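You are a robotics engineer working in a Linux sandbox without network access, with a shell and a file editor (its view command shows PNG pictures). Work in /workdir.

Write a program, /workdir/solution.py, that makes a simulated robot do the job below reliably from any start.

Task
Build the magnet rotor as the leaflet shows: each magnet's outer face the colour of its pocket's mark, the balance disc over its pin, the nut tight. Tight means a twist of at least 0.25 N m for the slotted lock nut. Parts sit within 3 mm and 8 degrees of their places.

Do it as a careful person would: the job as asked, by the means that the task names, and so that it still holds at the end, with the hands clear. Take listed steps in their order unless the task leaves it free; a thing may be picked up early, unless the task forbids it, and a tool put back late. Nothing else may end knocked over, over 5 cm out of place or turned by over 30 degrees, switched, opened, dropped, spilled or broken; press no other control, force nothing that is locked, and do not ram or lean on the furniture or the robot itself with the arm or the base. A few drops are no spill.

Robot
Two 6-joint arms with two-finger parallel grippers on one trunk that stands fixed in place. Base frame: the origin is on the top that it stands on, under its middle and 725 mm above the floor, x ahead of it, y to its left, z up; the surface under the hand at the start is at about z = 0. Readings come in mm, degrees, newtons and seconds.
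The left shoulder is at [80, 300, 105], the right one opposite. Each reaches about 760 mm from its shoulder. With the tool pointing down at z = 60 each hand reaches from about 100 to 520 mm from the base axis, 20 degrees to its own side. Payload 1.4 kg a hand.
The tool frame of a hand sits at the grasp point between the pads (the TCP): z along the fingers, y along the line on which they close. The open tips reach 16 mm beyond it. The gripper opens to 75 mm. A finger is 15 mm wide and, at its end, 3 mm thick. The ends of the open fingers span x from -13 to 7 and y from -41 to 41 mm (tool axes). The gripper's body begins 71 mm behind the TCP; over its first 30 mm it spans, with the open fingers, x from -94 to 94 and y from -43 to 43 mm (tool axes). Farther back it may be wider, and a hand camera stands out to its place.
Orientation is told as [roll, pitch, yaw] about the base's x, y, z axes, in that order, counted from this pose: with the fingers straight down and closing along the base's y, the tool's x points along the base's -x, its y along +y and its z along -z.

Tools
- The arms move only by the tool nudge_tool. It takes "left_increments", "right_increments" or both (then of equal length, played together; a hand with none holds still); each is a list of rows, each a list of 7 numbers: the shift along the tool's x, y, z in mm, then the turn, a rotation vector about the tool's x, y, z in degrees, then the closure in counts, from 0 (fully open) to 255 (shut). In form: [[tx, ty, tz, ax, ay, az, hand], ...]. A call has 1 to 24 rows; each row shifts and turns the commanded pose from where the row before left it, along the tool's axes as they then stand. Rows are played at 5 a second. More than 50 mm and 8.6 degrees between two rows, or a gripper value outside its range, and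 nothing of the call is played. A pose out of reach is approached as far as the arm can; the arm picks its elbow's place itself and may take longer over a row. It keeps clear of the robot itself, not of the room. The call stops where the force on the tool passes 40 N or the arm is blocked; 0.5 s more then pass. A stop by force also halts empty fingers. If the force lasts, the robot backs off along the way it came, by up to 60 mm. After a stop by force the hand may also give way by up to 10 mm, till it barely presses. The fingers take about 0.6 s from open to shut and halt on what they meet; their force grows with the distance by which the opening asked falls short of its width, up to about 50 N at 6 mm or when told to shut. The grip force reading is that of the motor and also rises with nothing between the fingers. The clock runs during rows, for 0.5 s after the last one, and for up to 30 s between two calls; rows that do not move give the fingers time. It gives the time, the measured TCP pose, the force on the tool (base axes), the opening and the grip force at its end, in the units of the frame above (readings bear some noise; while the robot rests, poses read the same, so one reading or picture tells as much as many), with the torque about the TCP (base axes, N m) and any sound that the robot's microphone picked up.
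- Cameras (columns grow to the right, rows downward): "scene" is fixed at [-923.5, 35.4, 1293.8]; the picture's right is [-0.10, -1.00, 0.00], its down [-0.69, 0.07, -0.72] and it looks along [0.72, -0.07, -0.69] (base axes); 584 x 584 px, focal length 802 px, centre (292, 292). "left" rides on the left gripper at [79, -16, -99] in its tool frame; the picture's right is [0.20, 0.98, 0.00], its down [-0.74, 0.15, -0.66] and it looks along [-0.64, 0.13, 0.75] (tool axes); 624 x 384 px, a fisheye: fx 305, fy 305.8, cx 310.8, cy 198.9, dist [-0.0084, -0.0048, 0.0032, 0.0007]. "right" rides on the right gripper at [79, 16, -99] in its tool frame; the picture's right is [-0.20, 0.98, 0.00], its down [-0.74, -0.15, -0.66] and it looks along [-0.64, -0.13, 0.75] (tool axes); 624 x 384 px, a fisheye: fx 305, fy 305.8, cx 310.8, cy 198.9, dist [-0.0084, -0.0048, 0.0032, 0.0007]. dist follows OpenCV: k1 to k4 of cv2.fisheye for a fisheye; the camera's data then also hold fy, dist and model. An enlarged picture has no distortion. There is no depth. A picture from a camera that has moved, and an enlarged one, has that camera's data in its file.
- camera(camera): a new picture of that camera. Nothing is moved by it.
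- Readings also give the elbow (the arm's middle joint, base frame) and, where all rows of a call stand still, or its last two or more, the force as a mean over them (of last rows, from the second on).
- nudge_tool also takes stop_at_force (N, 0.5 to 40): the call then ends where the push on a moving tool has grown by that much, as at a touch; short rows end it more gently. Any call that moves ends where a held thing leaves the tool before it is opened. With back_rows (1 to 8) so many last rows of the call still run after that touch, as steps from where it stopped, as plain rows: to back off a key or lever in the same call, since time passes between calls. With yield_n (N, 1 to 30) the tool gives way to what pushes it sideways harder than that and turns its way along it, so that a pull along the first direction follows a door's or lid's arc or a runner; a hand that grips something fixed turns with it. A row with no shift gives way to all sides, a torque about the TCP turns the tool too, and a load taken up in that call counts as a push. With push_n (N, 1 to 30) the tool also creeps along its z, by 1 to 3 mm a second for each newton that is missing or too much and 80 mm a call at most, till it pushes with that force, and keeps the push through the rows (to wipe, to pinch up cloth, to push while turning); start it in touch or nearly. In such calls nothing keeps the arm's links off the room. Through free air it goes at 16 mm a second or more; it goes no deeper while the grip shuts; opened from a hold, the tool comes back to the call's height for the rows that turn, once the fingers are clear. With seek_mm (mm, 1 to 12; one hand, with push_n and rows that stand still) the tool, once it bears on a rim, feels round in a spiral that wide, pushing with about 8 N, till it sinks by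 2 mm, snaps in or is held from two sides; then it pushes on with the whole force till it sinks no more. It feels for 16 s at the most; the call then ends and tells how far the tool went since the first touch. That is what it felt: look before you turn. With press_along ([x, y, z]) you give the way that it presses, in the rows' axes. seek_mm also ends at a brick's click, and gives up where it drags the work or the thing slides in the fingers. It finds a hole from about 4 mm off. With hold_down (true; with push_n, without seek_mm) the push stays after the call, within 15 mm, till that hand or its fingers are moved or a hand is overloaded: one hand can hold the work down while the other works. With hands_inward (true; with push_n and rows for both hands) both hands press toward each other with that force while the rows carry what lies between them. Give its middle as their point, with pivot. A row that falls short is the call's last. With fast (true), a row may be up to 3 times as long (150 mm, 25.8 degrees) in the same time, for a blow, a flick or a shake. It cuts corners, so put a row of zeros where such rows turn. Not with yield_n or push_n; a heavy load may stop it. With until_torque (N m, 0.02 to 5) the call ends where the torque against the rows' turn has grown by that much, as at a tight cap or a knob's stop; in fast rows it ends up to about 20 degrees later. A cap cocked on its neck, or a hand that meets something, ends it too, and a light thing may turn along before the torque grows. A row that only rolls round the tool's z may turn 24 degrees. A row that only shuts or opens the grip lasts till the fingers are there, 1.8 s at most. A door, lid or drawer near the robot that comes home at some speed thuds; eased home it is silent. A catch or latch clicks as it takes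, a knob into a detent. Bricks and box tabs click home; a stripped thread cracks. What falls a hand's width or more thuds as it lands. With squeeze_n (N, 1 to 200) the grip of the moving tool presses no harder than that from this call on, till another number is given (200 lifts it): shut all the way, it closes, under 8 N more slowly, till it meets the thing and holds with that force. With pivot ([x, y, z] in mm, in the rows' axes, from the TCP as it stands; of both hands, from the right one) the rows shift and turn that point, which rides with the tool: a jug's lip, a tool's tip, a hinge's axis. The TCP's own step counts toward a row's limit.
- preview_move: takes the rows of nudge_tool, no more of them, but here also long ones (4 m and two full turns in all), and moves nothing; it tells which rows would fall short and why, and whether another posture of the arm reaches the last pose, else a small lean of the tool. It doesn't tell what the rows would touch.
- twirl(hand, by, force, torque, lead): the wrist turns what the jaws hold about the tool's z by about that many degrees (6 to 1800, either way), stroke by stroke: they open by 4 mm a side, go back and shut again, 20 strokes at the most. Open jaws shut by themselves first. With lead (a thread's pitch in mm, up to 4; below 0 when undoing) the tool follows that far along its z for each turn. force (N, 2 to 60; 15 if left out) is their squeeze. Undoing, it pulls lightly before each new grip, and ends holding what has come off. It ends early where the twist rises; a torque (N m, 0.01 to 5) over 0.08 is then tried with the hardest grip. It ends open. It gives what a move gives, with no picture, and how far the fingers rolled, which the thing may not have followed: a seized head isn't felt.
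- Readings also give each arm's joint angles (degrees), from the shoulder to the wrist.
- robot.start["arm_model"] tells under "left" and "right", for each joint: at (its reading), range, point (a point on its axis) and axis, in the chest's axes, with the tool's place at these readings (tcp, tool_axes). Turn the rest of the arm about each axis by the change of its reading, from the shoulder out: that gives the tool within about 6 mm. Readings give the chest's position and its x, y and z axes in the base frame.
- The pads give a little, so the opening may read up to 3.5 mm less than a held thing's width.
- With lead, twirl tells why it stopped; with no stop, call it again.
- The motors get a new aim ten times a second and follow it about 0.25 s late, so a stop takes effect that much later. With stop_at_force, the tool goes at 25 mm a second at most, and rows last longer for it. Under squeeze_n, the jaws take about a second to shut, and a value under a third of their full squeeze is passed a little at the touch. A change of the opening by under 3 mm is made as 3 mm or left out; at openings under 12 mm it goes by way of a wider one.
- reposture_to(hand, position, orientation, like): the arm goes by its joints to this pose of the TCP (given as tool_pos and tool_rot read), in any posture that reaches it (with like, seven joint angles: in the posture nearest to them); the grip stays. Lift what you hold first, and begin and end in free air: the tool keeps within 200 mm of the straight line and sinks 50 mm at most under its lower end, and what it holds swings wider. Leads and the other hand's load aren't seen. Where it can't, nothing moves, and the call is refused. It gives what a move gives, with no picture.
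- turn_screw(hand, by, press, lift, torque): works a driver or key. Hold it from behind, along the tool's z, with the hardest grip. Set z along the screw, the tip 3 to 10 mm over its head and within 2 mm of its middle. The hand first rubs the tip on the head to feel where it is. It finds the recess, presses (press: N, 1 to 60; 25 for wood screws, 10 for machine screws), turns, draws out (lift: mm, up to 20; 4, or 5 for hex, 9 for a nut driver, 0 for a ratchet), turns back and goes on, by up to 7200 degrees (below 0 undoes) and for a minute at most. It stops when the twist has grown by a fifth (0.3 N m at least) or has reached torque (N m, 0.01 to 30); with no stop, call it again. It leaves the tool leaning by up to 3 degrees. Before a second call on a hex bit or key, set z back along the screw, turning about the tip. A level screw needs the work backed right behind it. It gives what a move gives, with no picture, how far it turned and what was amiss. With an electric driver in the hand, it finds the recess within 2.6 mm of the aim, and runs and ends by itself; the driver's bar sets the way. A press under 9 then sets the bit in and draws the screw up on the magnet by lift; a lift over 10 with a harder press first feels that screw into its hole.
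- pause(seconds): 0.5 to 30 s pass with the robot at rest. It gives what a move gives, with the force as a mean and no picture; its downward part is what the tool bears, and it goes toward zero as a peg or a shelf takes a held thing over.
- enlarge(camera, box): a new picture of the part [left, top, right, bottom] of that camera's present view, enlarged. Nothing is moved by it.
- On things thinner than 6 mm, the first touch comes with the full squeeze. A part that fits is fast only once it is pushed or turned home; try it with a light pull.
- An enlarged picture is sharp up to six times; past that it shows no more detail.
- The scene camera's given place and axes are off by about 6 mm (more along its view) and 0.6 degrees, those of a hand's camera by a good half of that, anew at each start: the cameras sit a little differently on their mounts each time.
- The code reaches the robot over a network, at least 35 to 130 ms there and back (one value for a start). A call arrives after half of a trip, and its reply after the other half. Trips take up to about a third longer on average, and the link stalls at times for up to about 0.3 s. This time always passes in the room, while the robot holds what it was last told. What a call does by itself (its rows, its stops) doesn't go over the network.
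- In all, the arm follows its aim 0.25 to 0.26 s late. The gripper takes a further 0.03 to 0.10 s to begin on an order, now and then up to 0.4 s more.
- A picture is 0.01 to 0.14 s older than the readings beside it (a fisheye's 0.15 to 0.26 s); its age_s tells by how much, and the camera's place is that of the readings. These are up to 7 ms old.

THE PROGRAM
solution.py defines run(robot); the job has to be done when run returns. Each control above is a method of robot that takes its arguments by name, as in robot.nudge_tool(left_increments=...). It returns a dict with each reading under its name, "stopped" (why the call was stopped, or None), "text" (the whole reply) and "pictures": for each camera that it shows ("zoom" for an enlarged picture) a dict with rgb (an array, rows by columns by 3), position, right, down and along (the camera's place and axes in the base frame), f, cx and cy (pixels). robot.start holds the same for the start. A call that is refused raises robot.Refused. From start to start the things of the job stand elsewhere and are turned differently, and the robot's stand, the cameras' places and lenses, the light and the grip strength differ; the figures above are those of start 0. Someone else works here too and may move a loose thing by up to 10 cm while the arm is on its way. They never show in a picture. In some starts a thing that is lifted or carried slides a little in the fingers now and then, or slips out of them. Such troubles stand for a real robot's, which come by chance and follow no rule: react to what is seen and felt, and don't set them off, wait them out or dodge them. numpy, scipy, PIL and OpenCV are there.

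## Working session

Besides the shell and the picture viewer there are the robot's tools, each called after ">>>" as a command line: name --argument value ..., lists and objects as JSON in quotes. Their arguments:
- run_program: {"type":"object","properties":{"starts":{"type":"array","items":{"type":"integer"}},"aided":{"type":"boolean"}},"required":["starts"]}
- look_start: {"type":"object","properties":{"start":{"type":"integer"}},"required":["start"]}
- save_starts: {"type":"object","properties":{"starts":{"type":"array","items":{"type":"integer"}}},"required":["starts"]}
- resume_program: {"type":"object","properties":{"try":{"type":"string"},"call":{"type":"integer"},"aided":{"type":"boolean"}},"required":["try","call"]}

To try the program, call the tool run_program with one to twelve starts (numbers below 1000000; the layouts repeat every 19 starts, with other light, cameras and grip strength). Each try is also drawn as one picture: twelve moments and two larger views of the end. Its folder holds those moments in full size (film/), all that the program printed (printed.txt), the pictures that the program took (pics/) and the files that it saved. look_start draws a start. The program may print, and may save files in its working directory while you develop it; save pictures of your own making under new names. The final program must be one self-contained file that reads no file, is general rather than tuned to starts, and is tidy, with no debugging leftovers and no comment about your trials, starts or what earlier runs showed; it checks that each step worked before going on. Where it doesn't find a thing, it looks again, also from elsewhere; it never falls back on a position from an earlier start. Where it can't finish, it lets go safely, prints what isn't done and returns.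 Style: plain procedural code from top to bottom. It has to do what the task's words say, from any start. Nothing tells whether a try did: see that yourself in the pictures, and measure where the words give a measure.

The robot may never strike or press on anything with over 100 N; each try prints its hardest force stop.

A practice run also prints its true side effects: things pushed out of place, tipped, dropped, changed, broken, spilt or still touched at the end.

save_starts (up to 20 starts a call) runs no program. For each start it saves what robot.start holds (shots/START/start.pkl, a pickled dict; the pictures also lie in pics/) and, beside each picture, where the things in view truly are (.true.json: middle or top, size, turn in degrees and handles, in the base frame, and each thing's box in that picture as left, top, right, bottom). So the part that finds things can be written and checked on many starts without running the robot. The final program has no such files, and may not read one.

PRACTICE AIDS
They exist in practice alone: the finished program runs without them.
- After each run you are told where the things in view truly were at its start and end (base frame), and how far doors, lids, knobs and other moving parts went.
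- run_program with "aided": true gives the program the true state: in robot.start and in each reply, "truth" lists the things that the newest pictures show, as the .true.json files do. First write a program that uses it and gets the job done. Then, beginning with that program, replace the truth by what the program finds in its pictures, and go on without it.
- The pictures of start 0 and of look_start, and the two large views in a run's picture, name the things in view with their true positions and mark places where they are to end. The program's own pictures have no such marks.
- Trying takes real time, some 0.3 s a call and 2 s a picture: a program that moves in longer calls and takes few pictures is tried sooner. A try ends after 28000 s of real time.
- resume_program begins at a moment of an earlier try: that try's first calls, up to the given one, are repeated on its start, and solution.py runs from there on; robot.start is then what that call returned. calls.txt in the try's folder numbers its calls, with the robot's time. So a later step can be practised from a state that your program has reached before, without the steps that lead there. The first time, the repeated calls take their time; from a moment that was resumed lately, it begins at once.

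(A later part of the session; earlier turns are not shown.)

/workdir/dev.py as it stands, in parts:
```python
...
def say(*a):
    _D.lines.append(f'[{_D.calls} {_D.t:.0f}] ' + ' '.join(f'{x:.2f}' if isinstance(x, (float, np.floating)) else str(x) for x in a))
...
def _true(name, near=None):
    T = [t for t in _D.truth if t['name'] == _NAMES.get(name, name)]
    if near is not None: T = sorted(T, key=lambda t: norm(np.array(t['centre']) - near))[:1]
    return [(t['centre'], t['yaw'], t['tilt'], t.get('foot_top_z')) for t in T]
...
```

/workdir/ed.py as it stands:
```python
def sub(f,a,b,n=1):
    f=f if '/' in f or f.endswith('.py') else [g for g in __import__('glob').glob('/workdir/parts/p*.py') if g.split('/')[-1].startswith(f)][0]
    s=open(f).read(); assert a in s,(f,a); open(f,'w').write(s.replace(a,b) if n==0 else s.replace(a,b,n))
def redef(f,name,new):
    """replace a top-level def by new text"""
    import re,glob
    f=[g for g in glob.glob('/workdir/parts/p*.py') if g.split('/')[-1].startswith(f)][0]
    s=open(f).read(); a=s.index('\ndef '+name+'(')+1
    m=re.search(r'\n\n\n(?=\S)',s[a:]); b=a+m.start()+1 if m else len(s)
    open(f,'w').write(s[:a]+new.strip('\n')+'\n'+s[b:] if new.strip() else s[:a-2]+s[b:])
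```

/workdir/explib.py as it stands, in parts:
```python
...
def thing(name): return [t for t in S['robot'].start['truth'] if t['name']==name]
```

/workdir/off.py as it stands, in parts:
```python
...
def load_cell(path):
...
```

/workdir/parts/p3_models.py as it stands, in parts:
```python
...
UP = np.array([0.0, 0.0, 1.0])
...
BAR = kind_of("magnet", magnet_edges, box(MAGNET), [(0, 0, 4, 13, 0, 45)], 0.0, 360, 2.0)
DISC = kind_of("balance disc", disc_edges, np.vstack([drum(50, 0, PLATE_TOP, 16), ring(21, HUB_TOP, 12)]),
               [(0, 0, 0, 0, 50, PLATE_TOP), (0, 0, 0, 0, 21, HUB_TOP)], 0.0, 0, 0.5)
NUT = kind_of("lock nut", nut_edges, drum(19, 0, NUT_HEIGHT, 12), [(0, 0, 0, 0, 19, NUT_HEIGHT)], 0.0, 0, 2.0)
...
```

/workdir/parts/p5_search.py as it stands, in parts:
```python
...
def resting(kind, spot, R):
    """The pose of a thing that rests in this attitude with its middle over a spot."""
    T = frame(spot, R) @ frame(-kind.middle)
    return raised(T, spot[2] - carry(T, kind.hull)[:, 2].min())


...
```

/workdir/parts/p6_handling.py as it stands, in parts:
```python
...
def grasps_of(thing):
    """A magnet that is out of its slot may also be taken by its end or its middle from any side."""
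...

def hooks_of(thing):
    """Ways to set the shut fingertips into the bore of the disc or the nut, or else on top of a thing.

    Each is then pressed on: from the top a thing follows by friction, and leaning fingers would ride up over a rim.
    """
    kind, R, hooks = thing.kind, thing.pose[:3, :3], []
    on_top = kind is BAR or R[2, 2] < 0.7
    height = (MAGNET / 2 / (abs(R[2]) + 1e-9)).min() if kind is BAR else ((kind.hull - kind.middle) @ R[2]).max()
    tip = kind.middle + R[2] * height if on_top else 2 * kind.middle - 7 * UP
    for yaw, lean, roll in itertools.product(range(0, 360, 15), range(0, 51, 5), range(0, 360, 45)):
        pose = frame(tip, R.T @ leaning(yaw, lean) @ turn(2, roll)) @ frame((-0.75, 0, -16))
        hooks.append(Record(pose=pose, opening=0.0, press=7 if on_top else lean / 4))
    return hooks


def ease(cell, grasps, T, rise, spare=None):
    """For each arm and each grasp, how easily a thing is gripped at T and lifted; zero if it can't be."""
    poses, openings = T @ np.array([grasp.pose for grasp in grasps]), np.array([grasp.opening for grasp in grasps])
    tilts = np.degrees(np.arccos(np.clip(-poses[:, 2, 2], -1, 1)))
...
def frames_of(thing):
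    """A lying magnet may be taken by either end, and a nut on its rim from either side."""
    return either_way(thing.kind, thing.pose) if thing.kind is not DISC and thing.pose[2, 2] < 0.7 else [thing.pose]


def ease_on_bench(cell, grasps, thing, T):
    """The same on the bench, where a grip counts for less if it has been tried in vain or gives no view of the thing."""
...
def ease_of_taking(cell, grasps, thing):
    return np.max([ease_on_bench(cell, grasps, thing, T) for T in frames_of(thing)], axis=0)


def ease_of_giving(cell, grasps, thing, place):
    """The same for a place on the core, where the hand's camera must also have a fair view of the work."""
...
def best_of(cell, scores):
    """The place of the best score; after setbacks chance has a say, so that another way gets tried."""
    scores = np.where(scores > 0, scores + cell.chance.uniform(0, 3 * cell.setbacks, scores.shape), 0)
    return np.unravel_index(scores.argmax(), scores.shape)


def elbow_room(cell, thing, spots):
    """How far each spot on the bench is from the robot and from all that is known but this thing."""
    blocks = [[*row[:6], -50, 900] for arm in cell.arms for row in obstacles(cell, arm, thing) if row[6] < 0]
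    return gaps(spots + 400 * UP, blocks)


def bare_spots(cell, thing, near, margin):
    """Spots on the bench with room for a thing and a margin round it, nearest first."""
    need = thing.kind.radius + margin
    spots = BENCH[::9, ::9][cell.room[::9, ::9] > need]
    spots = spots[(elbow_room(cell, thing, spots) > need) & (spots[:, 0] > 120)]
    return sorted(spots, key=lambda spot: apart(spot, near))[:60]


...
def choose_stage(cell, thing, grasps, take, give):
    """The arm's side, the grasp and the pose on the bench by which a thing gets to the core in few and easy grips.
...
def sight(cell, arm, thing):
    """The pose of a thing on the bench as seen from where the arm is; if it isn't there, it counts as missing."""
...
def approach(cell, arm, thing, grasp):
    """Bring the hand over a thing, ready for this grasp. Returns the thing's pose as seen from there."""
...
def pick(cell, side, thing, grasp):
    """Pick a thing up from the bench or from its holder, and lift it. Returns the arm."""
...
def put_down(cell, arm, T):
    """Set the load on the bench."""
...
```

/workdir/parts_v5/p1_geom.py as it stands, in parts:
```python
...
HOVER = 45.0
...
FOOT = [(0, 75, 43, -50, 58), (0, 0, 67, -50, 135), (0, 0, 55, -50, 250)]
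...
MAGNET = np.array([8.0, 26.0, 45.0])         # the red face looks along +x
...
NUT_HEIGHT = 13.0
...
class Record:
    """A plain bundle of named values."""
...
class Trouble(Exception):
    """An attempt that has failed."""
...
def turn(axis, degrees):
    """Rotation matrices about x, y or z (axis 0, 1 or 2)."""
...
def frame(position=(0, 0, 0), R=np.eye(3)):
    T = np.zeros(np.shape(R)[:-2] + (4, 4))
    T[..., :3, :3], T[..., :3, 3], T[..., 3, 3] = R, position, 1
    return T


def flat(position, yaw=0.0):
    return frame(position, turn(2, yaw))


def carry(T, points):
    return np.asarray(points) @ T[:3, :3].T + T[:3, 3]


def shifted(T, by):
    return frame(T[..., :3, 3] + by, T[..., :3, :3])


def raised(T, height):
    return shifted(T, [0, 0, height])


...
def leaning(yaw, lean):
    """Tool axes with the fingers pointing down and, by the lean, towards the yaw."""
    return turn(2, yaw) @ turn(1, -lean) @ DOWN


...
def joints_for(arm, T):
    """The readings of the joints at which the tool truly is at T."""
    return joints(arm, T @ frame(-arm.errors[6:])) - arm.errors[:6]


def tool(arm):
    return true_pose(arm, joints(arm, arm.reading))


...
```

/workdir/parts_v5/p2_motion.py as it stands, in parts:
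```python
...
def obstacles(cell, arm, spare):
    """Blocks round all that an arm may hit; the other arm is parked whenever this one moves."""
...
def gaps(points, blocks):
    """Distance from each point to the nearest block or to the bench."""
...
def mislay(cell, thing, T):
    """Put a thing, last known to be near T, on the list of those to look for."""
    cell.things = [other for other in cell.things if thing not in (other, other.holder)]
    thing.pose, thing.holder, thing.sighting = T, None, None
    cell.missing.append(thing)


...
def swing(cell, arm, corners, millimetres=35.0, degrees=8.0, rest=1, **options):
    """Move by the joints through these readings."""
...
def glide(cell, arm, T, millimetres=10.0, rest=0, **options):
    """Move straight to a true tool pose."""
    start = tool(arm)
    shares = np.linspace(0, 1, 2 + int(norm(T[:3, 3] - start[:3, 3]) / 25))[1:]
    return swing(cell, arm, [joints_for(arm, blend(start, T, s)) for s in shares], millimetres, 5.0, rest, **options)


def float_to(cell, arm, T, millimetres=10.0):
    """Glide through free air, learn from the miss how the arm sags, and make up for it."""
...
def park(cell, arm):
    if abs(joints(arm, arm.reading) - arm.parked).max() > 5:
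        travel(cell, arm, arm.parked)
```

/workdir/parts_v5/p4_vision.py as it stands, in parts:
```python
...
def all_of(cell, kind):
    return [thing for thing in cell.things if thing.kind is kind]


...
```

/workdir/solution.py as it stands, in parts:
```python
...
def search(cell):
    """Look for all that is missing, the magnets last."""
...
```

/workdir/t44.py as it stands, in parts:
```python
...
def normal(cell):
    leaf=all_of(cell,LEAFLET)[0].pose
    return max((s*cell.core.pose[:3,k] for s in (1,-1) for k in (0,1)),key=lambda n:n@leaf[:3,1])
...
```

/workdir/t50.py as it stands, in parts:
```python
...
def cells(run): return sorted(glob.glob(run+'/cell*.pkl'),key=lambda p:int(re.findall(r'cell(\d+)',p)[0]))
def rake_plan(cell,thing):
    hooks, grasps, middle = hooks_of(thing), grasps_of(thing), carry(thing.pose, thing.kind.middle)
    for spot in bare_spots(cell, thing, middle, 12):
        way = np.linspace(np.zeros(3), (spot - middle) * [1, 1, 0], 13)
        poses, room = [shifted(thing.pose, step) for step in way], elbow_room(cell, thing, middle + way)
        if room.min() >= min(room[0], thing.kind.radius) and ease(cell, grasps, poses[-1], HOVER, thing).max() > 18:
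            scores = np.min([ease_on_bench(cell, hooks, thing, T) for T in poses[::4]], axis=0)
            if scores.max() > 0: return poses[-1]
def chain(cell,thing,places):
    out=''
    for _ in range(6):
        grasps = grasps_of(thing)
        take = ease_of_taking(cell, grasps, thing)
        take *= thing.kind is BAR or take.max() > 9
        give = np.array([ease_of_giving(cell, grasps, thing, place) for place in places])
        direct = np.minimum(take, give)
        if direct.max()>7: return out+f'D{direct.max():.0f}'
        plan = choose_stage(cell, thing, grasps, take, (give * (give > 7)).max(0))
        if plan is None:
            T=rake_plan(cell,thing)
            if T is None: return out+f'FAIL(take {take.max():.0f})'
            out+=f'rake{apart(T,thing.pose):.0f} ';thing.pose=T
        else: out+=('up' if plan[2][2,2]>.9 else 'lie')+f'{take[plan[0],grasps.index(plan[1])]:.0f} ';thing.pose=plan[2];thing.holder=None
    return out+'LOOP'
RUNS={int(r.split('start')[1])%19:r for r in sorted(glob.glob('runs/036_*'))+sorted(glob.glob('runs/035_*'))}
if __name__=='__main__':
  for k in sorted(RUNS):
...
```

```bash
cd /workdir && cat parts/p7*.py; cat e10.py; cat ed.py; cat st.sh
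```

```text
# ---------------------------------------------------------------- the job

def set_up(robot):
    missing = [new_thing(kind) for kind in (CORE, HOLDER, HOLDER, DISC, NUT)]
    cell = Record(robot=robot, arms=[], things=[], scenery=[], sightings=[], missing=missing, core=missing[0],
                  filled=set(), room=None, pin=None, chance=np.random.default_rng(0), setbacks=0)
    for name, side in (("left", 1), ("right", -1)):
        cell.arms.append(Record(name=name, foot=np.array([60.0, 300.0 * side, 0.0]), errors=np.zeros(9), warmth=0.0,
                                sag=np.array([0, 0.2, -0.2, 0.05, 0, 0]), lag=np.zeros(6), opening=OPEN, load=None,
                                parked=PARKED, tried=[]))
    listen(cell, robot.start)
    for arm in cell.arms:
        picture = robot.start["pictures"][arm.name]
        left, _, right = np.linalg.svd(np.column_stack([picture[axis] for axis in ("right", "down", "along")]))
        arm.mount = inv(arm.reading) @ frame(picture["position"], left @ right)
        arm.lens = view_of(picture, np.eye(4))
        arm.command = arm.reading
    return cell


def draw_in(cell, arm):
    """From the starting pose first back towards the arm's own foot, then up into the parked pose."""
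    T = tool(arm)
    inward = (arm.foot - T[:3, 3]) * [1, 1, 0]
    glide(cell, arm, shifted(T, 80 * inward / norm(inward) + 25 * UP), 25)
    swing(cell, arm, [TUCKED, PARKED], rest=2)


def look_round(cell):
    """Calibrate the cameras, look over the bench, and have each arm park as far outwards as is clear."""
    for arm in cell.arms:
        for q in [PARKED, *lookouts(cell, arm, (10, 40))]:
            travel(cell, arm, q, OPEN)
            if calibrate_camera(cell, arm):
                break
        else:
            raise Trouble(f"the {arm.name} camera does not make out its fingers")
    survey(cell)
    for arm in cell.arms:
        q = PARKED + np.outer(np.sign(arm.foot[1]) * np.arange(0, 41, 5), np.eye(6)[0])
        arm.parked = q[(clearance(cell, arm, q + arm.errors[:6], OPEN).clip(max=25) + np.arange(len(q)) / 10).argmax()]


def find_pin(cell):
    """Look at the core from several sides for the direction of its pin, which is that of a red pocket."""
    search(cell)
    details = {angle: [] for angle in range(0, 360, 90)}
    for count, (arm, q) in enumerate(stations(cell, cell.core, 115 + 15 * cell.setbacks)):
        travel(cell, arm, q, OPEN)
        core = measure(cell, arm, cell.core, 25)
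        for angle in details if core is not None else ():
            detail = pin_detail(cell.core.view, core @ flat((0, 0, 0), angle))
            details[angle] += [] if detail is None else [detail]
        means = {angle: np.mean(values or [0]) for angle, values in details.items()}
        say('pin', {angle: np.round(100 * np.array(values)) for angle, values in details.items()})
        second, best = sorted(means.values())[2:]
        if count >= 2 and best > max(0.07 / (1 + cell.setbacks), 2 * second):
            cell.pin = max(means, key=means.get)
            return
    raise Trouble("the pin does not show")


def choose_magnet(cell, wanted):
    """Share the magnets out among the empty pockets. Returns the easiest pair with one of the wanted pockets."""
    magnets, empty = all_of(cell, BAR), sorted(set(range(8)) - cell.filled)
    grasps = max((grasps_of(magnet) for magnet in magnets), key=len)
    take = np.array([ease_of_taking(cell, grasps, magnet) for magnet in magnets])
    give = np.array([ease_of_giving(cell, grasps, magnets[0], pocket(index, -RELEASE_DEPTH)) for index in empty])
    score = np.minimum(take[:, None], give).max((2, 3))
    loose = np.array([magnet.holder is None for magnet in magnets]) & take.any((1, 2))
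    urgency = 25 * (score > 0) + 30 / (1 + cell.setbacks) * loose[:, None]
    score += 20 * (score > 7) + urgency * np.isin(empty, wanted)
    score += cell.chance.uniform(0, 3 * cell.setbacks, score.shape)
    pairs = [pair for pair in zip(*linear_sum_assignment(score, maximize=True)) if empty[pair[1]] in wanted]
    say('pairs', [(int(r), empty[c], int(score[r, c])) for r, c in zip(*linear_sum_assignment(score, maximize=True))])
    row, column = max(pairs, key=lambda pair: score[pair])
    return magnets[row], empty[column]


def inspect_pocket(cell, arm, index):
    """Look whether a pocket is full: from where the arm is, or else from the pocket's own side."""
    core = measure(cell, arm, cell.core)
    if core is not None and read_pockets(cell, core)[index] is not None:
        return
    mouth = cell.core.pose @ pocket(index)
    for q in sorted(viewpoints(cell, arm, cell.core), key=lambda q: apart(true_pose(arm, q) @ arm.mount, mouth)):
        travel(cell, arm, q, OPEN)
        core = measure(cell, arm, cell.core, 25)
        if core is not None and read_pockets(cell, core)[index] is not None:
            return


def fit_magnet(cell, pockets, count):
    """Fill one more of these pockets, unless so many of them are full already."""
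    search(cell)
    if len(cell.filled & set(pockets)) >= count:
        return
    magnet, index = choose_magnet(cell, pockets)
    arm, place = fetch(cell, magnet, [pocket(index, -RELEASE_DEPTH)])
    core = enter(cell, arm, pocket(index), 30, 0.7)
    glide(cell, arm, core @ place @ inv(arm.hold), 4, rest=1)
    say('deep', index, load_offset(arm, core @ place))
    if load_offset(arm, core @ place)[2] > 7:
        raise Trouble("the magnet sticks in its pocket")
    let_go(cell, arm, 30)
    mislay(cell, magnet, magnet.pose)
    inspect_pocket(cell, arm, index)
    say('released', _true('magnet', magnet.pose[:3, 3]))
    search(cell)
    if index not in cell.filled:
        raise Trouble("the magnet is not in its pocket")


def lower_disc(cell, arm, place):
    """Lower the disc along the shaft, let it go, and look how it sits; over the pin, feel round for the hole."""
    disc = arm.load
    if abs(wrap(heading(place[:3, 0]) - cell.pin)) < 1:
        core = line_up(cell, arm, raised(place, PIN_TOP + 4), 1.3)
        for yaw in (0, 3, -3, 6, -6):
            glide(cell, arm, core @ place @ flat(-5 * UP, yaw) @ inv(arm.hold), 3, rest=1)
            say('lower', yaw, load_offset(arm, core @ place), _seen(arm, place))
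            if load_offset(arm, core @ place)[2] < 4:
                break
    else:
        glide(cell, arm, cell.core.pose @ raised(place, PIN_TOP - 5) @ inv(arm.hold), 3, rest=1)
    let_go(cell, arm, 35)
    sight_on_shaft(cell, arm, disc)


def find_hole(cell, disc):
    """Look at the disc on the shaft from one side after another until its hole shows."""
    for arm, q in stations(cell, cell.core, 115 + 15 * cell.setbacks):
        travel(cell, arm, q, OPEN)
        sight_on_shaft(cell, arm, disc)
        if disc.hole_shows:
            return


def turn_disc(cell, disc):
    """Lift the disc off the pin that it rests on, and turn its hole towards the pin."""
    if not disc.hole_shows:
        find_hole(cell, disc)
    stroke = best_stroke(cell, disc, 0, PIN_TOP + 35)
    arm, span = stroke.arm, stroke.high - stroke.low
    amount = np.clip(wrap(cell.pin - heading(disc.slot[:3, 0])), -span, span)
    first = (stroke.low + stroke.high - amount) / 2
    travel(cell, arm, joints_for(arm, stroke_pose(stroke, cell.core.pose, first, PIN_TOP + 35)), stroke.grasp.opening)
    core = sight_on_shaft(cell, arm, disc)
    yaw = heading(disc.slot[:3, 0])
    amount = np.clip(wrap(cell.pin - yaw), stroke.low - first - 5, stroke.high - first + 5)
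    say('turn disc', yaw, cell.pin, amount, stroke.low, stroke.high, first)
    if disc.slot[2, 3] < 2.5:
        return
    grip(cell, arm, disc, grasp_of(DISC, first - yaw, stroke.grasp.lean), core @ disc.slot)
    float_to(cell, arm, stroke_pose(stroke, core, first, PIN_TOP + 4), 4)
    sweep(cell, stroke, raised(core, PIN_TOP + 4), first + amount)
    lower_disc(cell, arm, flat((0, 0, 0), yaw + amount))


def fit_disc(cell):
    search(cell)
    disc = all_of(cell, DISC)[0]
    if disc.holder is None:
        offsets = np.arange(-180, 180, 30)
        places = [flat((0, 0, 0), cell.pin + offset) for offset in offsets]
        arm, place = fetch(cell, disc, places, 9 * (offsets != 0) + abs(offsets) / 30)
        enter(cell, arm, raised(place, SHAFT_TOP), 20, 1.3)
        lower_disc(cell, arm, place)
    for _ in range(5):
        if disc.slot[2, 3] < 2.5:
            return
        turn_disc(cell, disc)
    raise Trouble("the disc does not go over its pin")


def start_nut(cell, nut):
    """Put the nut on the shaft and lower it until the thread takes it."""
    places = [flat(HUB_TOP * UP, yaw) for yaw in range(0, 360, 30)]
    arm, place = fetch(cell, nut, places)
    core = enter(cell, arm, raised(place, SHAFT_TOP - HUB_TOP), 20, 1.3)
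    glide(cell, arm, core @ raised(place, NUT_CATCH - HUB_TOP - 3) @ inv(arm.hold), 3, rest=1)
    say('nut down', load_offset(arm, core), _seen(arm, place))
    let_go(cell, arm, 25)


def turn_nut(cell, stroke, nut):
    """Give the nut one stroke, in short pulls once it is nearly down. Tells whether it withstood a firm one."""
    arm, span = stroke.arm, stroke.high - stroke.low
    axis = raised(sight_on_shaft(cell, arm, nut), nut.slot[2, 3] + 1.5)
    shut_on(cell, arm, stroke_pose(stroke, axis, stroke.high), stroke.grasp, NUT.name)
    down, slack_twist = nut.slot[2, 3] < HUB_TOP + 1.5, arm.moment[2]
    for yaw in np.linspace(stroke.high, stroke.low, 2 + down * int(span / 30))[1:]:
        sweep(cell, stroke, axis, yaw, PITCH + 1, 4.0 if down else 8.0)
        firm = down and arm.moment[2] - slack_twist > FIRM_TWIST
        say('swept', stroke.high - hand_yaw(stroke, axis), slack_twist, arm.moment * 10, _true(NUT.name))
        if firm:
            break
    set_opening(cell, arm, stroke.grasp.opening)
    sweep(cell, stroke, axis, stroke.high)
    return firm


def fit_nut(cell):
    """Run the nut down stroke by stroke until it has withstood a firm pull twice in a row."""
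    search(cell)
    nut = all_of(cell, NUT)[0]
    if nut.holder is None:
        start_nut(cell, nut)
    stroke = best_stroke(cell, nut, HUB_TOP, NUT_CATCH + 25)
    say('stroke', stroke.arm.name, stroke.grasp.lean, stroke.low, stroke.high)
    above = stroke_pose(stroke, cell.core.pose, stroke.high, NUT_CATCH + 25)
    travel(cell, stroke.arm, joints_for(stroke.arm, above), stroke.grasp.opening)
    firm_pulls = 0
    for _ in range(4 + int(2000 / (stroke.high - stroke.low))):
        firm_pulls = firm_pulls + 1 if turn_nut(cell, stroke, nut) else 0
        if firm_pulls == 2:
            return
    raise Trouble("the nut does not come tight")


def persist(cell, step, *details):
    """Carry out a step; after a setback clear the hands and try again. Tells whether it got done."""
    for arm in cell.arms:
        arm.tried = []
    for cell.setbacks in range(10):
        try:
            if cell.setbacks:
                free_hands(cell)
            step(cell, *details)
            _save(cell)
            return True
        except (Trouble, cell.robot.Refused) as trouble:
            print(f"Setback: {trouble}.")
            say('SETBACK', trouble)
    return False


def stand_clear(cell):
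    free_hands(cell)
    for arm in cell.arms:
        park(cell, arm)


def run(robot):
    cell = set_up(robot)
    for arm in cell.arms:
        draw_in(cell, arm)
    steps = [("looking over the bench", look_round), ("finding the pin", find_pin)]
    for colour, pockets in (("red", (0, 2, 4, 6)), ("blue", (1, 3, 5, 7))):
        steps += [(f"{colour}-out magnet {count}", fit_magnet, pockets, count) for count in (1, 2, 3, 4)]
    steps += [("the balance disc", fit_disc), ("the lock nut", fit_nut)]
    while steps and persist(cell, *steps[0][1:]):
        steps.pop(0)
    undone = [step[0] for step in steps] + ["drawing the hands back"] * (not persist(cell, stand_clear))
    print("Not done: " + ", ".join(undone) + "." if undone else "The rotor is built.")
# dev only: let go of each part once on purpose, to practise the recovery
_X = Record(armed=False, calls=None, rng=None)
_persist0, _grip0, _play0 = persist, grip, play
def persist(cell, step, *details):
    _X.armed = True
    return _persist0(cell, step, *details)
def grip(cell, arm, thing, grasp, T):
    on = thing.holder is cell.core
    _grip0(cell, arm, thing, grasp, T)
    if _X.rng is None: _X.rng = np.random.default_rng(int(abs(T[:3, 3]).sum() * 1000))
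    _X.calls = None
    if _X.armed and not on:
        _X.armed = False
        _X.calls = 'lift' if _X.rng.random() < .7 else 'carry'
        _X.first = True
def play(cell, arm, path, rest=0, **o):
    path = np.reshape(path, (-1, 6))
    if arm.load is not None and _X.calls and (_X.calls == 'lift' or not _X.first and len(path) >= 7):
        n = int(_X.rng.integers(min(3, len(path) - 1), len(path) + 1)) if _X.calls == 'lift' else int(_X.rng.integers(1, len(path)))
        say('DROP', _X.calls, n, len(path)); _X.calls = None
        _play0(cell, arm, path[:n], 0)
        arm.opening = arm.grasp.width + 3
        _play0(cell, arm, path[n:n + 1], 2)
        arm.opening = 0
        _play0(cell, arm, [], 3)
        return _play0(cell, arm, path[n + 1:], rest, **o)
    _X.first = False
    return _play0(cell, arm, path, rest, **o)
def sub(f,a,b,n=1):
    f=f if '/' in f or f.endswith('.py') else [g for g in __import__('glob').glob('/workdir/parts/p*.py') if g.split('/')[-1].startswith(f)][0]
    s=open(f).read(); assert a in s,(f,a); open(f,'w').write(s.replace(a,b) if n==0 else s.replace(a,b,n))
def redef(f,name,new):
    """replace a top-level def by new text"""
    import re,glob
    f=[g for g in glob.glob('/workdir/parts/p*.py') if g.split('/')[-1].startswith(f)][0]
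    s=open(f).read(); a=s.index('\ndef '+name+'(')+1
    m=re.search(r'\n\n\n(?=\S)',s[a:]); b=a+m.start()+1 if m else len(s)
    open(f,'w').write(s[:a]+new.strip('\n')+'\n'+s[b:] if new.strip() else s[:a-2]+s[b:])
#!/bin/bash
# st.sh NNN : short overview of each start of a run
for d in runs/$1_start*; do echo "== $d"; grep -E "SETBACK|!!|\] rake|stage|put down|enter [2-9]|turn disc|lower -?[36]" $d/dev.txt | sed -E 's/; the commanded.*//' | cut -c1-150 | head -${2:-14}; done
```

```bash
cd /workdir && cat > tmp/edit14.py <<'E'
import sys;sys.path.insert(0,'/workdir')
from ed import *
redef('p6','hooks_of','''
def hooks_of(thing):
    """Ways to set the shut fingertips on a magnet, behind the nut on its rim, or else into the bore.

    A magnet follows by friction and is pressed on; so are leaning fingers in a bore, or they would ride up.
    """
    kind, R, hooks = thing.kind, thing.pose[:3, :3], []
    for yaw, lean, roll in itertools.product(range(0, 360, 15), range(0, 51, 5), range(0, 360, 45)):
        if kind is BAR:
            tip, press = kind.middle + R[2] * (MAGNET / 2 / (abs(R[2]) + 1e-9)).min(), 7
        elif on_rim(thing):
            tip, press = kind.middle + 9 * R[2] - 22 * UP, 0
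        else:
            tip, press = 2 * kind.middle - 7 * UP, lean / 4
        pose = frame(tip, R.T @ leaning(yaw, lean) @ turn(2, roll)) @ frame((-0.75, 0, -16))
        hooks.append(Record(pose=pose, opening=0.0, press=press))
    return hooks
''')
sub('p6','def hooks_of(thing):','''def on_rim(thing):
    return thing.kind is NUT and thing.pose[2, 2] < 0.7


def hooks_of(thing):''')
redef('p6','rake','''
def drag(cell, thing, shift, end):
    """Hook a thing and move the hand so far along the bench, which should leave the thing in the end pose.

    Tells whether an arm could do that.
    """
    hooks, way = hooks_of(thing), np.linspace(np.zeros(3), shift * [1, 1, 0], 13)
    scores = np.min([ease_on_bench(cell, hooks, thing, shifted(thing.pose, step)) for step in way[::4]], axis=0)
    if not scores.any():
        return False
    side, index = best_of(cell, scores)
    arm, hook = cell.arms[side], hooks[index]
    say('rake', arm.name, thing.pose[:3, 3], way[-1], scores.max(), thing.pose[:3, :3] @ hook.pose[:3, 2], _true(thing.kind.name, thing.pose[:3, 3]))
    park(cell, arm)
    hooked = approach(cell, arm, thing, hook) @ hook.pose
    thing.pose, thing.sighting, thing.handled = end, None, True
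    float_to(cell, arm, raised(hooked, 20))
    glide(cell, arm, raised(hooked, -hook.press), 5, rest=1)
    say('hooked', tool(arm)[:3, 3] - hooked[:3, 3])
    swing(cell, arm, [joints_for(arm, shifted(hooked, step - hook.press * UP)) for step in way], 8, rest=1)
    say('dragged', tool(arm)[:3, 3] - hooked[:3, 3] - way[-1])
    float_to(cell, arm, raised(shifted(hooked, way[-1]), HOVER))
    say('raked', end[:3, 3], _true(thing.kind.name, end[:3, 3]))
    sight(cell, arm, thing)
    return True


def topple(cell, nut):
    """Push the nut over from its rim, towards the side with more room if it can be. Tells whether it was."""
    ways = [(T, carry(T, [0, 0, NUT_HEIGHT + 19]) * [1, 1, 0]) for T in frames_of(nut)]
    for nut.pose, spot in sorted(ways, key=lambda way: -elbow_room(cell, nut, way[1])):
        if drag(cell, nut, 32 * nut.pose[:3, 2], flat(spot)):
            return True
    return False


def rake(cell, thing):
    """Slide a thing that no grip gets away from where it lies to a better place. Tells whether it was."""
    grasps, middle = grasps_of(thing), carry(thing.pose, thing.kind.middle)
    for spot in bare_spots(cell, thing, middle, 12) if thing.holder is None else []:
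        end, room = shifted(thing.pose, (spot - middle) * [1, 1, 0]), elbow_room(cell, thing, np.linspace(middle, spot, 13))
        if room.min() >= min(room[0], thing.kind.radius) and ease(cell, grasps, end, HOVER, thing).max() > 18:
            if drag(cell, thing, spot - middle, end):
                return True
    return False
''')
sub('p6','''        if plan is None:
            rake(cell, thing)
        else:
            side, grasp, stage = plan
            put_down(cell, pick(cell, side, thing, grasp), stage)
''','''        if plan is not None:
            side, grasp, stage = plan
            put_down(cell, pick(cell, side, thing, grasp), stage)
        elif not (topple if on_rim(thing) else rake)(cell, thing):
            mislay(cell, thing.holder or thing, (thing.holder or thing).pose)
            raise Trouble(f"no arm can handle the {thing.kind.name} where it is")
''')
E
python tmp/edit14.py && cat > t65.py <<'E'
import t50,off
from t50 import *
from multiprocessing import Pool
def fake(cell,thing,shift,end):
    hooks, way = hooks_of(thing), np.linspace(np.zeros(3), shift * [1, 1, 0], 13)
    scores = np.min([ease_on_bench(cell, hooks, thing, shifted(thing.pose, step)) for step in way[::4]], axis=0)
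    if not scores.any(): return False
    thing.pose=end;return True
off.drag=fake
def chain(cell,thing,places):
    out=''
    for _ in range(6):
        grasps = grasps_of(thing)
        take = ease_of_taking(cell, grasps, thing)
        take *= thing.kind is BAR or take.max() > 9
        give = np.array([ease_of_giving(cell, grasps, thing, place) for place in places])
        direct = np.minimum(take, give)
        if direct.max()>7: return out+f'D{direct.max():.0f}'
        plan = choose_stage(cell, thing, grasps, take, (give * (give > 7)).max(0))
        if plan is None:
            f=topple if on_rim(thing) else rake
            if not f(cell,thing): return out+f'FAIL({f.__name__} take {take.max():.0f})'
            out+=f.__name__+' '
        else: out+=('up' if plan[2][2,2]>.9 else 'lie')+f'{take[plan[0],grasps.index(plan[1])]:.0f} ';thing.pose=plan[2];thing.holder=None
    return out+'LOOP'
def one(k):
    rng=np.random.default_rng(k);out=[]
    cell=load_cell(cells(RUNS[k])[1]);nut=all_of(cell,NUT)[0];P0=nut.pose
    cell.things=[t for t in cell.things if t.kind not in (BAR,DISC)]
    n=0
    while n<3:
        c=(P0+(cell.core.pose-P0)*rng.random())[:3,3]
        p=np.r_[c[:2]+rng.normal(0,90,2),0];R=turn(2,rng.uniform(0,360))@turn(1,90)@turn(2,rng.uniform(0,360))
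        if k==13 and n==0: p=np.array([75,-183.,0]);R=turn(2,-32)@turn(1,90)
        if k==18 and n==0: p=np.array([185,-123.,0])
        nut.pose=resting(NUT,p,R);nut.handled=True
        g=gaps(carry(raised(nut.pose,.5),np.vstack([NUT.hull,NUT.middle])),[b for b in obstacles(cell,cell.arms[0],nut)]+[[*cell.arms[0].foot[:2],0,*s] for s in FOOT]).min()
        if g<=0 and not(k==13 and n==0): continue
        n+=1;t=time.time();T=nut.pose
        s=chain(cell,nut,[flat((0,0,18),a) for a in range(0,360,30)])
        out.append(f'{k} {p[:2].round()} {s} {time.time()-t:.0f}s')
    return out
if __name__=='__main__':
    with Pool(2) as P:
        for o in P.imap(one,sorted(RUNS)): print(' | '.join(o),flush=True)
E
time python t65.py
```

```text
0 [ 397. -235.] topple rake D27 3s | 0 [ 472. -115.] topple D27 2s | 0 [ 377. -442.] topple D27 2s
1 [ 403. -270.] topple D28 2s | 1 [ 448. -340.] topple D28 2s | 1 [ 372. -275.] topple D28 2s
2 [ 552. -205.] topple D26 2s | 2 [ 536. -327.] topple D28 2s | 2 [ 501. -151.] topple D28 2s
3 [ -56. -117.] topple D25 2s | 3 [  60. -126.] topple D22 2s | 3 [ 201. -136.] topple D25 2s
4 [365. -60.] topple D26 2s | 4 [ 386. -343.] topple D26 2s | 4 [ 270. -259.] topple D26 2s
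5 [ 310. -288.] topple D26 1s | 5 [ 422. -408.] topple D26 1s | 5 [ 333. -378.] topple D26 1s
6 [ 546. -544.] topple D22 1s | 6 [ 527. -415.] topple D25 2s | 6 [ 241. -469.] topple D28 2s
7 [ 139. -362.] topple rake D28 3s | 7 [ -26. -281.] topple FAIL(rake take 0) 2s | 7 [ 155. -322.] topple FAIL(rake take 0) 6s
8 [ 525. -197.] topple D28 2s | 8 [ 479. -120.] topple D26 2s | 8 [ 531. -263.] topple D26 2s
9 [ 374. -346.] topple D28 2s | 9 [ 548. -275.] topple D26 1s | 9 [ 475. -447.] topple D28 1s
10 [ 266. -238.] topple D26 2s | 10 [ 247. -216.] topple D26 2s | 10 [ 357. -337.] topple D26 2s
11 [399. -71.] topple D26 2s | 11 [ 205. -123.] topple D26 2s | 11 [ 216. -135.] topple D26 2s
12 [ 695. -154.] FAIL(topple take 0) 1s | 12 [ 710. -388.] topple rake D11 2s | 12 [ 485. -277.] topple D21 1s
13 [  75. -183.] FAIL(topple take 0) 2s | 13 [498. 159.] topple D28 2s | 13 [334.  40.] topple D28 2s
14 [193. 130.] topple D26 2s | 14 [166.  58.] topple D26 2s | 14 [ 145. -257.] topple D12 2s
15 [ 538. -157.] topple D26 2s | 15 [537. -92.] topple D25 2s | 15 [354. -20.] topple D26 2s
16 [ 308. -432.] topple D26 2s | 16 [ 195. -395.] topple D26 2s | 16 [ 310. -393.] topple D26 2s
17 [163. -15.] topple D26 2s | 17 [-38. 119.] topple D26 2s | 17 [ 75. 121.] topple D26 2s
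18 [ 185. -123.] topple D25 2s | 18 [278. -15.] topple FAIL(rake take 0) 26s | 18 [ 203. -128.] topple D25 2s
real	1m18.360s
user	2m6.725s
sys	0m1.624s
```

```bash
cd /workdir && cat build.py && cat > e13.py <<'E'
# dev only: stand the nut on its rim on purpose, then go on
def _rim(cell):
    search(cell)
    nut = all_of(cell, NUT)[0]
    grasps = [g for g in grasps_of(nut) if g.lean >= 35]
    take = ease_of_taking(cell, grasps, nut)
    best = (0,)
    for spot in bare_spots(cell, nut, nut.pose, 40)[::6]:
        for yaw in range(0, 360, 30):
            for spin in range(0, 360, 30):
                T = resting(NUT, spot, turn(2, yaw) @ turn(1, 90) @ turn(2, spin))
                s = np.minimum(take, ease(cell, grasps, T, HOVER, nut))
                if s.max() > best[0]: best = (s.max(), np.unravel_index(s.argmax(), s.shape), T)
    say('RIM', best[0])
    if best[0] == 0: return
    put_down(cell, pick(cell, best[1][0], nut, grasps[best[1][1]]), best[2])
    mislay(cell, nut, flat(nut.pose[:3, 3] + [20, 10, 60]))
    search(cell)
    nut = all_of(cell, NUT)[0]
    say('RIM found', nut.pose[:3, 2:].T, on_rim(nut))
    if on_rim(nut) and int(abs(cell.core.pose[0, 3])) % 3:
        if int(abs(cell.core.pose[0, 3])) % 3 == 1:
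            say('RIM topple', topple(cell, nut))
        else:
            _e = elbow_room
            globals()['elbow_room'] = lambda *a: -_e(*a)
            try: say('RIM topple other', topple(cell, nut))
            finally: globals()['elbow_room'] = _e
_done = []
def _once(cell):
    if not _done:
        _done.append(1); _rim(cell)
def fit_magnet(cell, pockets, count): pass
_fit_nut0 = fit_nut
def fit_nut(cell):
    _once(cell)
    _fit_nut0(cell)
E
python build.py e13.py && tail -30 solution.py | head -5; cat dev.py | head -70
```

```text
import glob,sys
"""build.py final | dev | <experiment.py>"""
mode=sys.argv[1]
src=''.join(open(f).read() for f in sorted(glob.glob('parts/p*.py')))
if mode=='final':
    src=''.join(l for l in src.splitlines(True) if not l.lstrip().startswith(('say(', '_save(')))
else:
    if mode!='dev': src+='\n\n'+open(mode).read()
    src+=open('dev.py').read()
    import os
    if os.environ.get('CELL'): src+='_BLOB = '+repr(open(os.environ['CELL'],'rb').read())+'\n'
compile(src,'solution.py','exec')
open(sys.argv[2] if len(sys.argv)>2 else 'solution.py','w').write(src);print(src.count('\n'),'lines')
2293 lines
        if isinstance(o, _Robot): return ('@', 'robot')
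        if isinstance(o, Record):
            for k, v in _KINDS.items():
                if o is v: return ('@', k)
            if hasattr(o, 'features'): return None


# ================================================================ DEV
import pickle as _pk, time as _time
np.set_printoptions(precision=1, suppress=True, linewidth=200)
_D = Record(n=0, log=[], t=0, truth={}, lines=[], calls=0, fits=[], moves=[])
def say(*a):
    _D.lines.append(f'[{_D.calls} {_D.t:.0f}] ' + ' '.join(f'{x:.2f}' if isinstance(x, (float, np.floating)) else str(x) for x in a))
class _Robot:
    def __init__(s, r): s.r = r; s.start = r.start; s.Refused = r.Refused; s._t(r.start)
    def _t(s, rep):
        if 'truth' in rep: _D.truth = rep['truth']
    def __getattr__(s, name):
        def call(**kw):
            rep = getattr(s.r, name)(**kw); _D.calls += 1; s._t(rep)
            _D.t = rep.get('time', _D.t)
            _D.log.append((_D.calls, name, kw, {k: v for k, v in rep.items() if k not in ('pictures', 'truth')}))
            known = ('time', 'left_', 'right_', 'chest', 'left joints', 'right joints')
            odd = [l for l in rep['text'].split('\n') if not l.startswith(known)]
            if name not in ('enlarge', 'camera') and (odd or rep['stopped']): say('!!', name, rep['stopped'], odd)
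            return rep
        return call
_NAMES = {'lock nut': 'slotted lock nut', 'magnet': 'rotor magnet'}
def _true(name, near=None):
    T = [t for t in _D.truth if t['name'] == _NAMES.get(name, name)]
    if near is not None: T = sorted(T, key=lambda t: norm(np.array(t['centre']) - near))[:1]
    return [(t['centre'], t['yaw'], t['tilt'], t.get('foot_top_z')) for t in T]
def _seen(arm, place): return _true(arm.load.kind.name, (tool(arm) @ arm.hold)[:3, 3])
_fit = fit_edges
def fit_edges(view, model, guess, spread, *a, **k):
    T, q = _fit(view, model, guess, spread, *a, **k)
    im = np.ascontiguousarray(np.uint8(view.rgb[:, :, ::-1].clip(0, 255))); E = placed(visible_edges(view, model, T), T)
    if len(E) > 2:
        sc = scale_at(view, T[:3, 3]); seen, across, found = find_edges(view, E, .8 * sc); uv = project(view, E[:, :3])
        for p, g in zip(uv, found & (norm(seen - uv, axis=1) < max(.5 * sc, 1))):
            cv2.circle(im, (int(round(p[0])), int(round(p[1]))), 1, (0, 255, 0) if g else (255, 0, 255), -1)
    _D.n += 1
    cv2.putText(im, f'{_D.n} c{_D.calls} q{q:.2f}', (5, 22), 0, .7, (0, 255, 255), 2)
    cv2.imwrite(f'fit{_D.n:03d}.jpg', im)
    say('fit', _D.n, f'q {q:.2f}', 'n', len(E), step_between(guess, T))
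    _D.fits.append(dict(n=_D.n, call=_D.calls, pose=view.pose, f=view.f, centre=view.centre, bodies=view.bodies, warmth=getattr(view, 'warmth', 0), guess=guess, T=T, q=q))
    return T, q
_play = play
def play(cell, arm, path, rest=0, **o):
    q0, r0 = joints(arm, arm.command), joints(arm, arm.reading)
    ok = _play(cell, arm, path, rest, **o)
    _D.moves.append((_D.calls, arm.name, q0, r0, np.reshape(path, (-1, 6)), joints(arm, arm.command), joints(arm, arm.reading), rest, arm.load and arm.load.kind.name))
    return ok
_KINDS = dict(CORE=CORE, HOLDER=HOLDER, BAR=BAR, DISC=DISC, NUT=NUT, LEAFLET=LEAFLET, WALL=WALL)
def _save(cell):
    def pack(o, memo):
        if isinstance(o, _Robot): return ('@', 'robot')
        if isinstance(o, Record):
            for k, v in _KINDS.items():
                if o is v: return ('@', k)
            if hasattr(o, 'features'): return None
            if id(o) not in memo:
                memo[id(o)] = d = {'@': 1}; d.update({k: pack(v, memo) for k, v in vars(o).items()})
            return memo[id(o)]
        if isinstance(o, list): return [pack(v, memo) for v in o]
        return o
    _pk.dump(pack(cell, {}), open(f'cell{_D.calls}.pkl', 'wb'))
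def _load(blob, robot):
    def un(o, memo):
        if isinstance(o, tuple) and len(o) == 2 and isinstance(o[0], str) and o[0] == '@': return robot if o[1] == 'robot' else _KINDS[o[1]]
        if isinstance(o, dict) and '@' in o:
            if id(o) not in memo:
                memo[id(o)] = r = Record(); vars(r).update({k: un(v, memo) for k, v in o.items() if k != '@'})
            return memo[id(o)]
        if isinstance(o, list): return [un(v, memo) for v in o]
```

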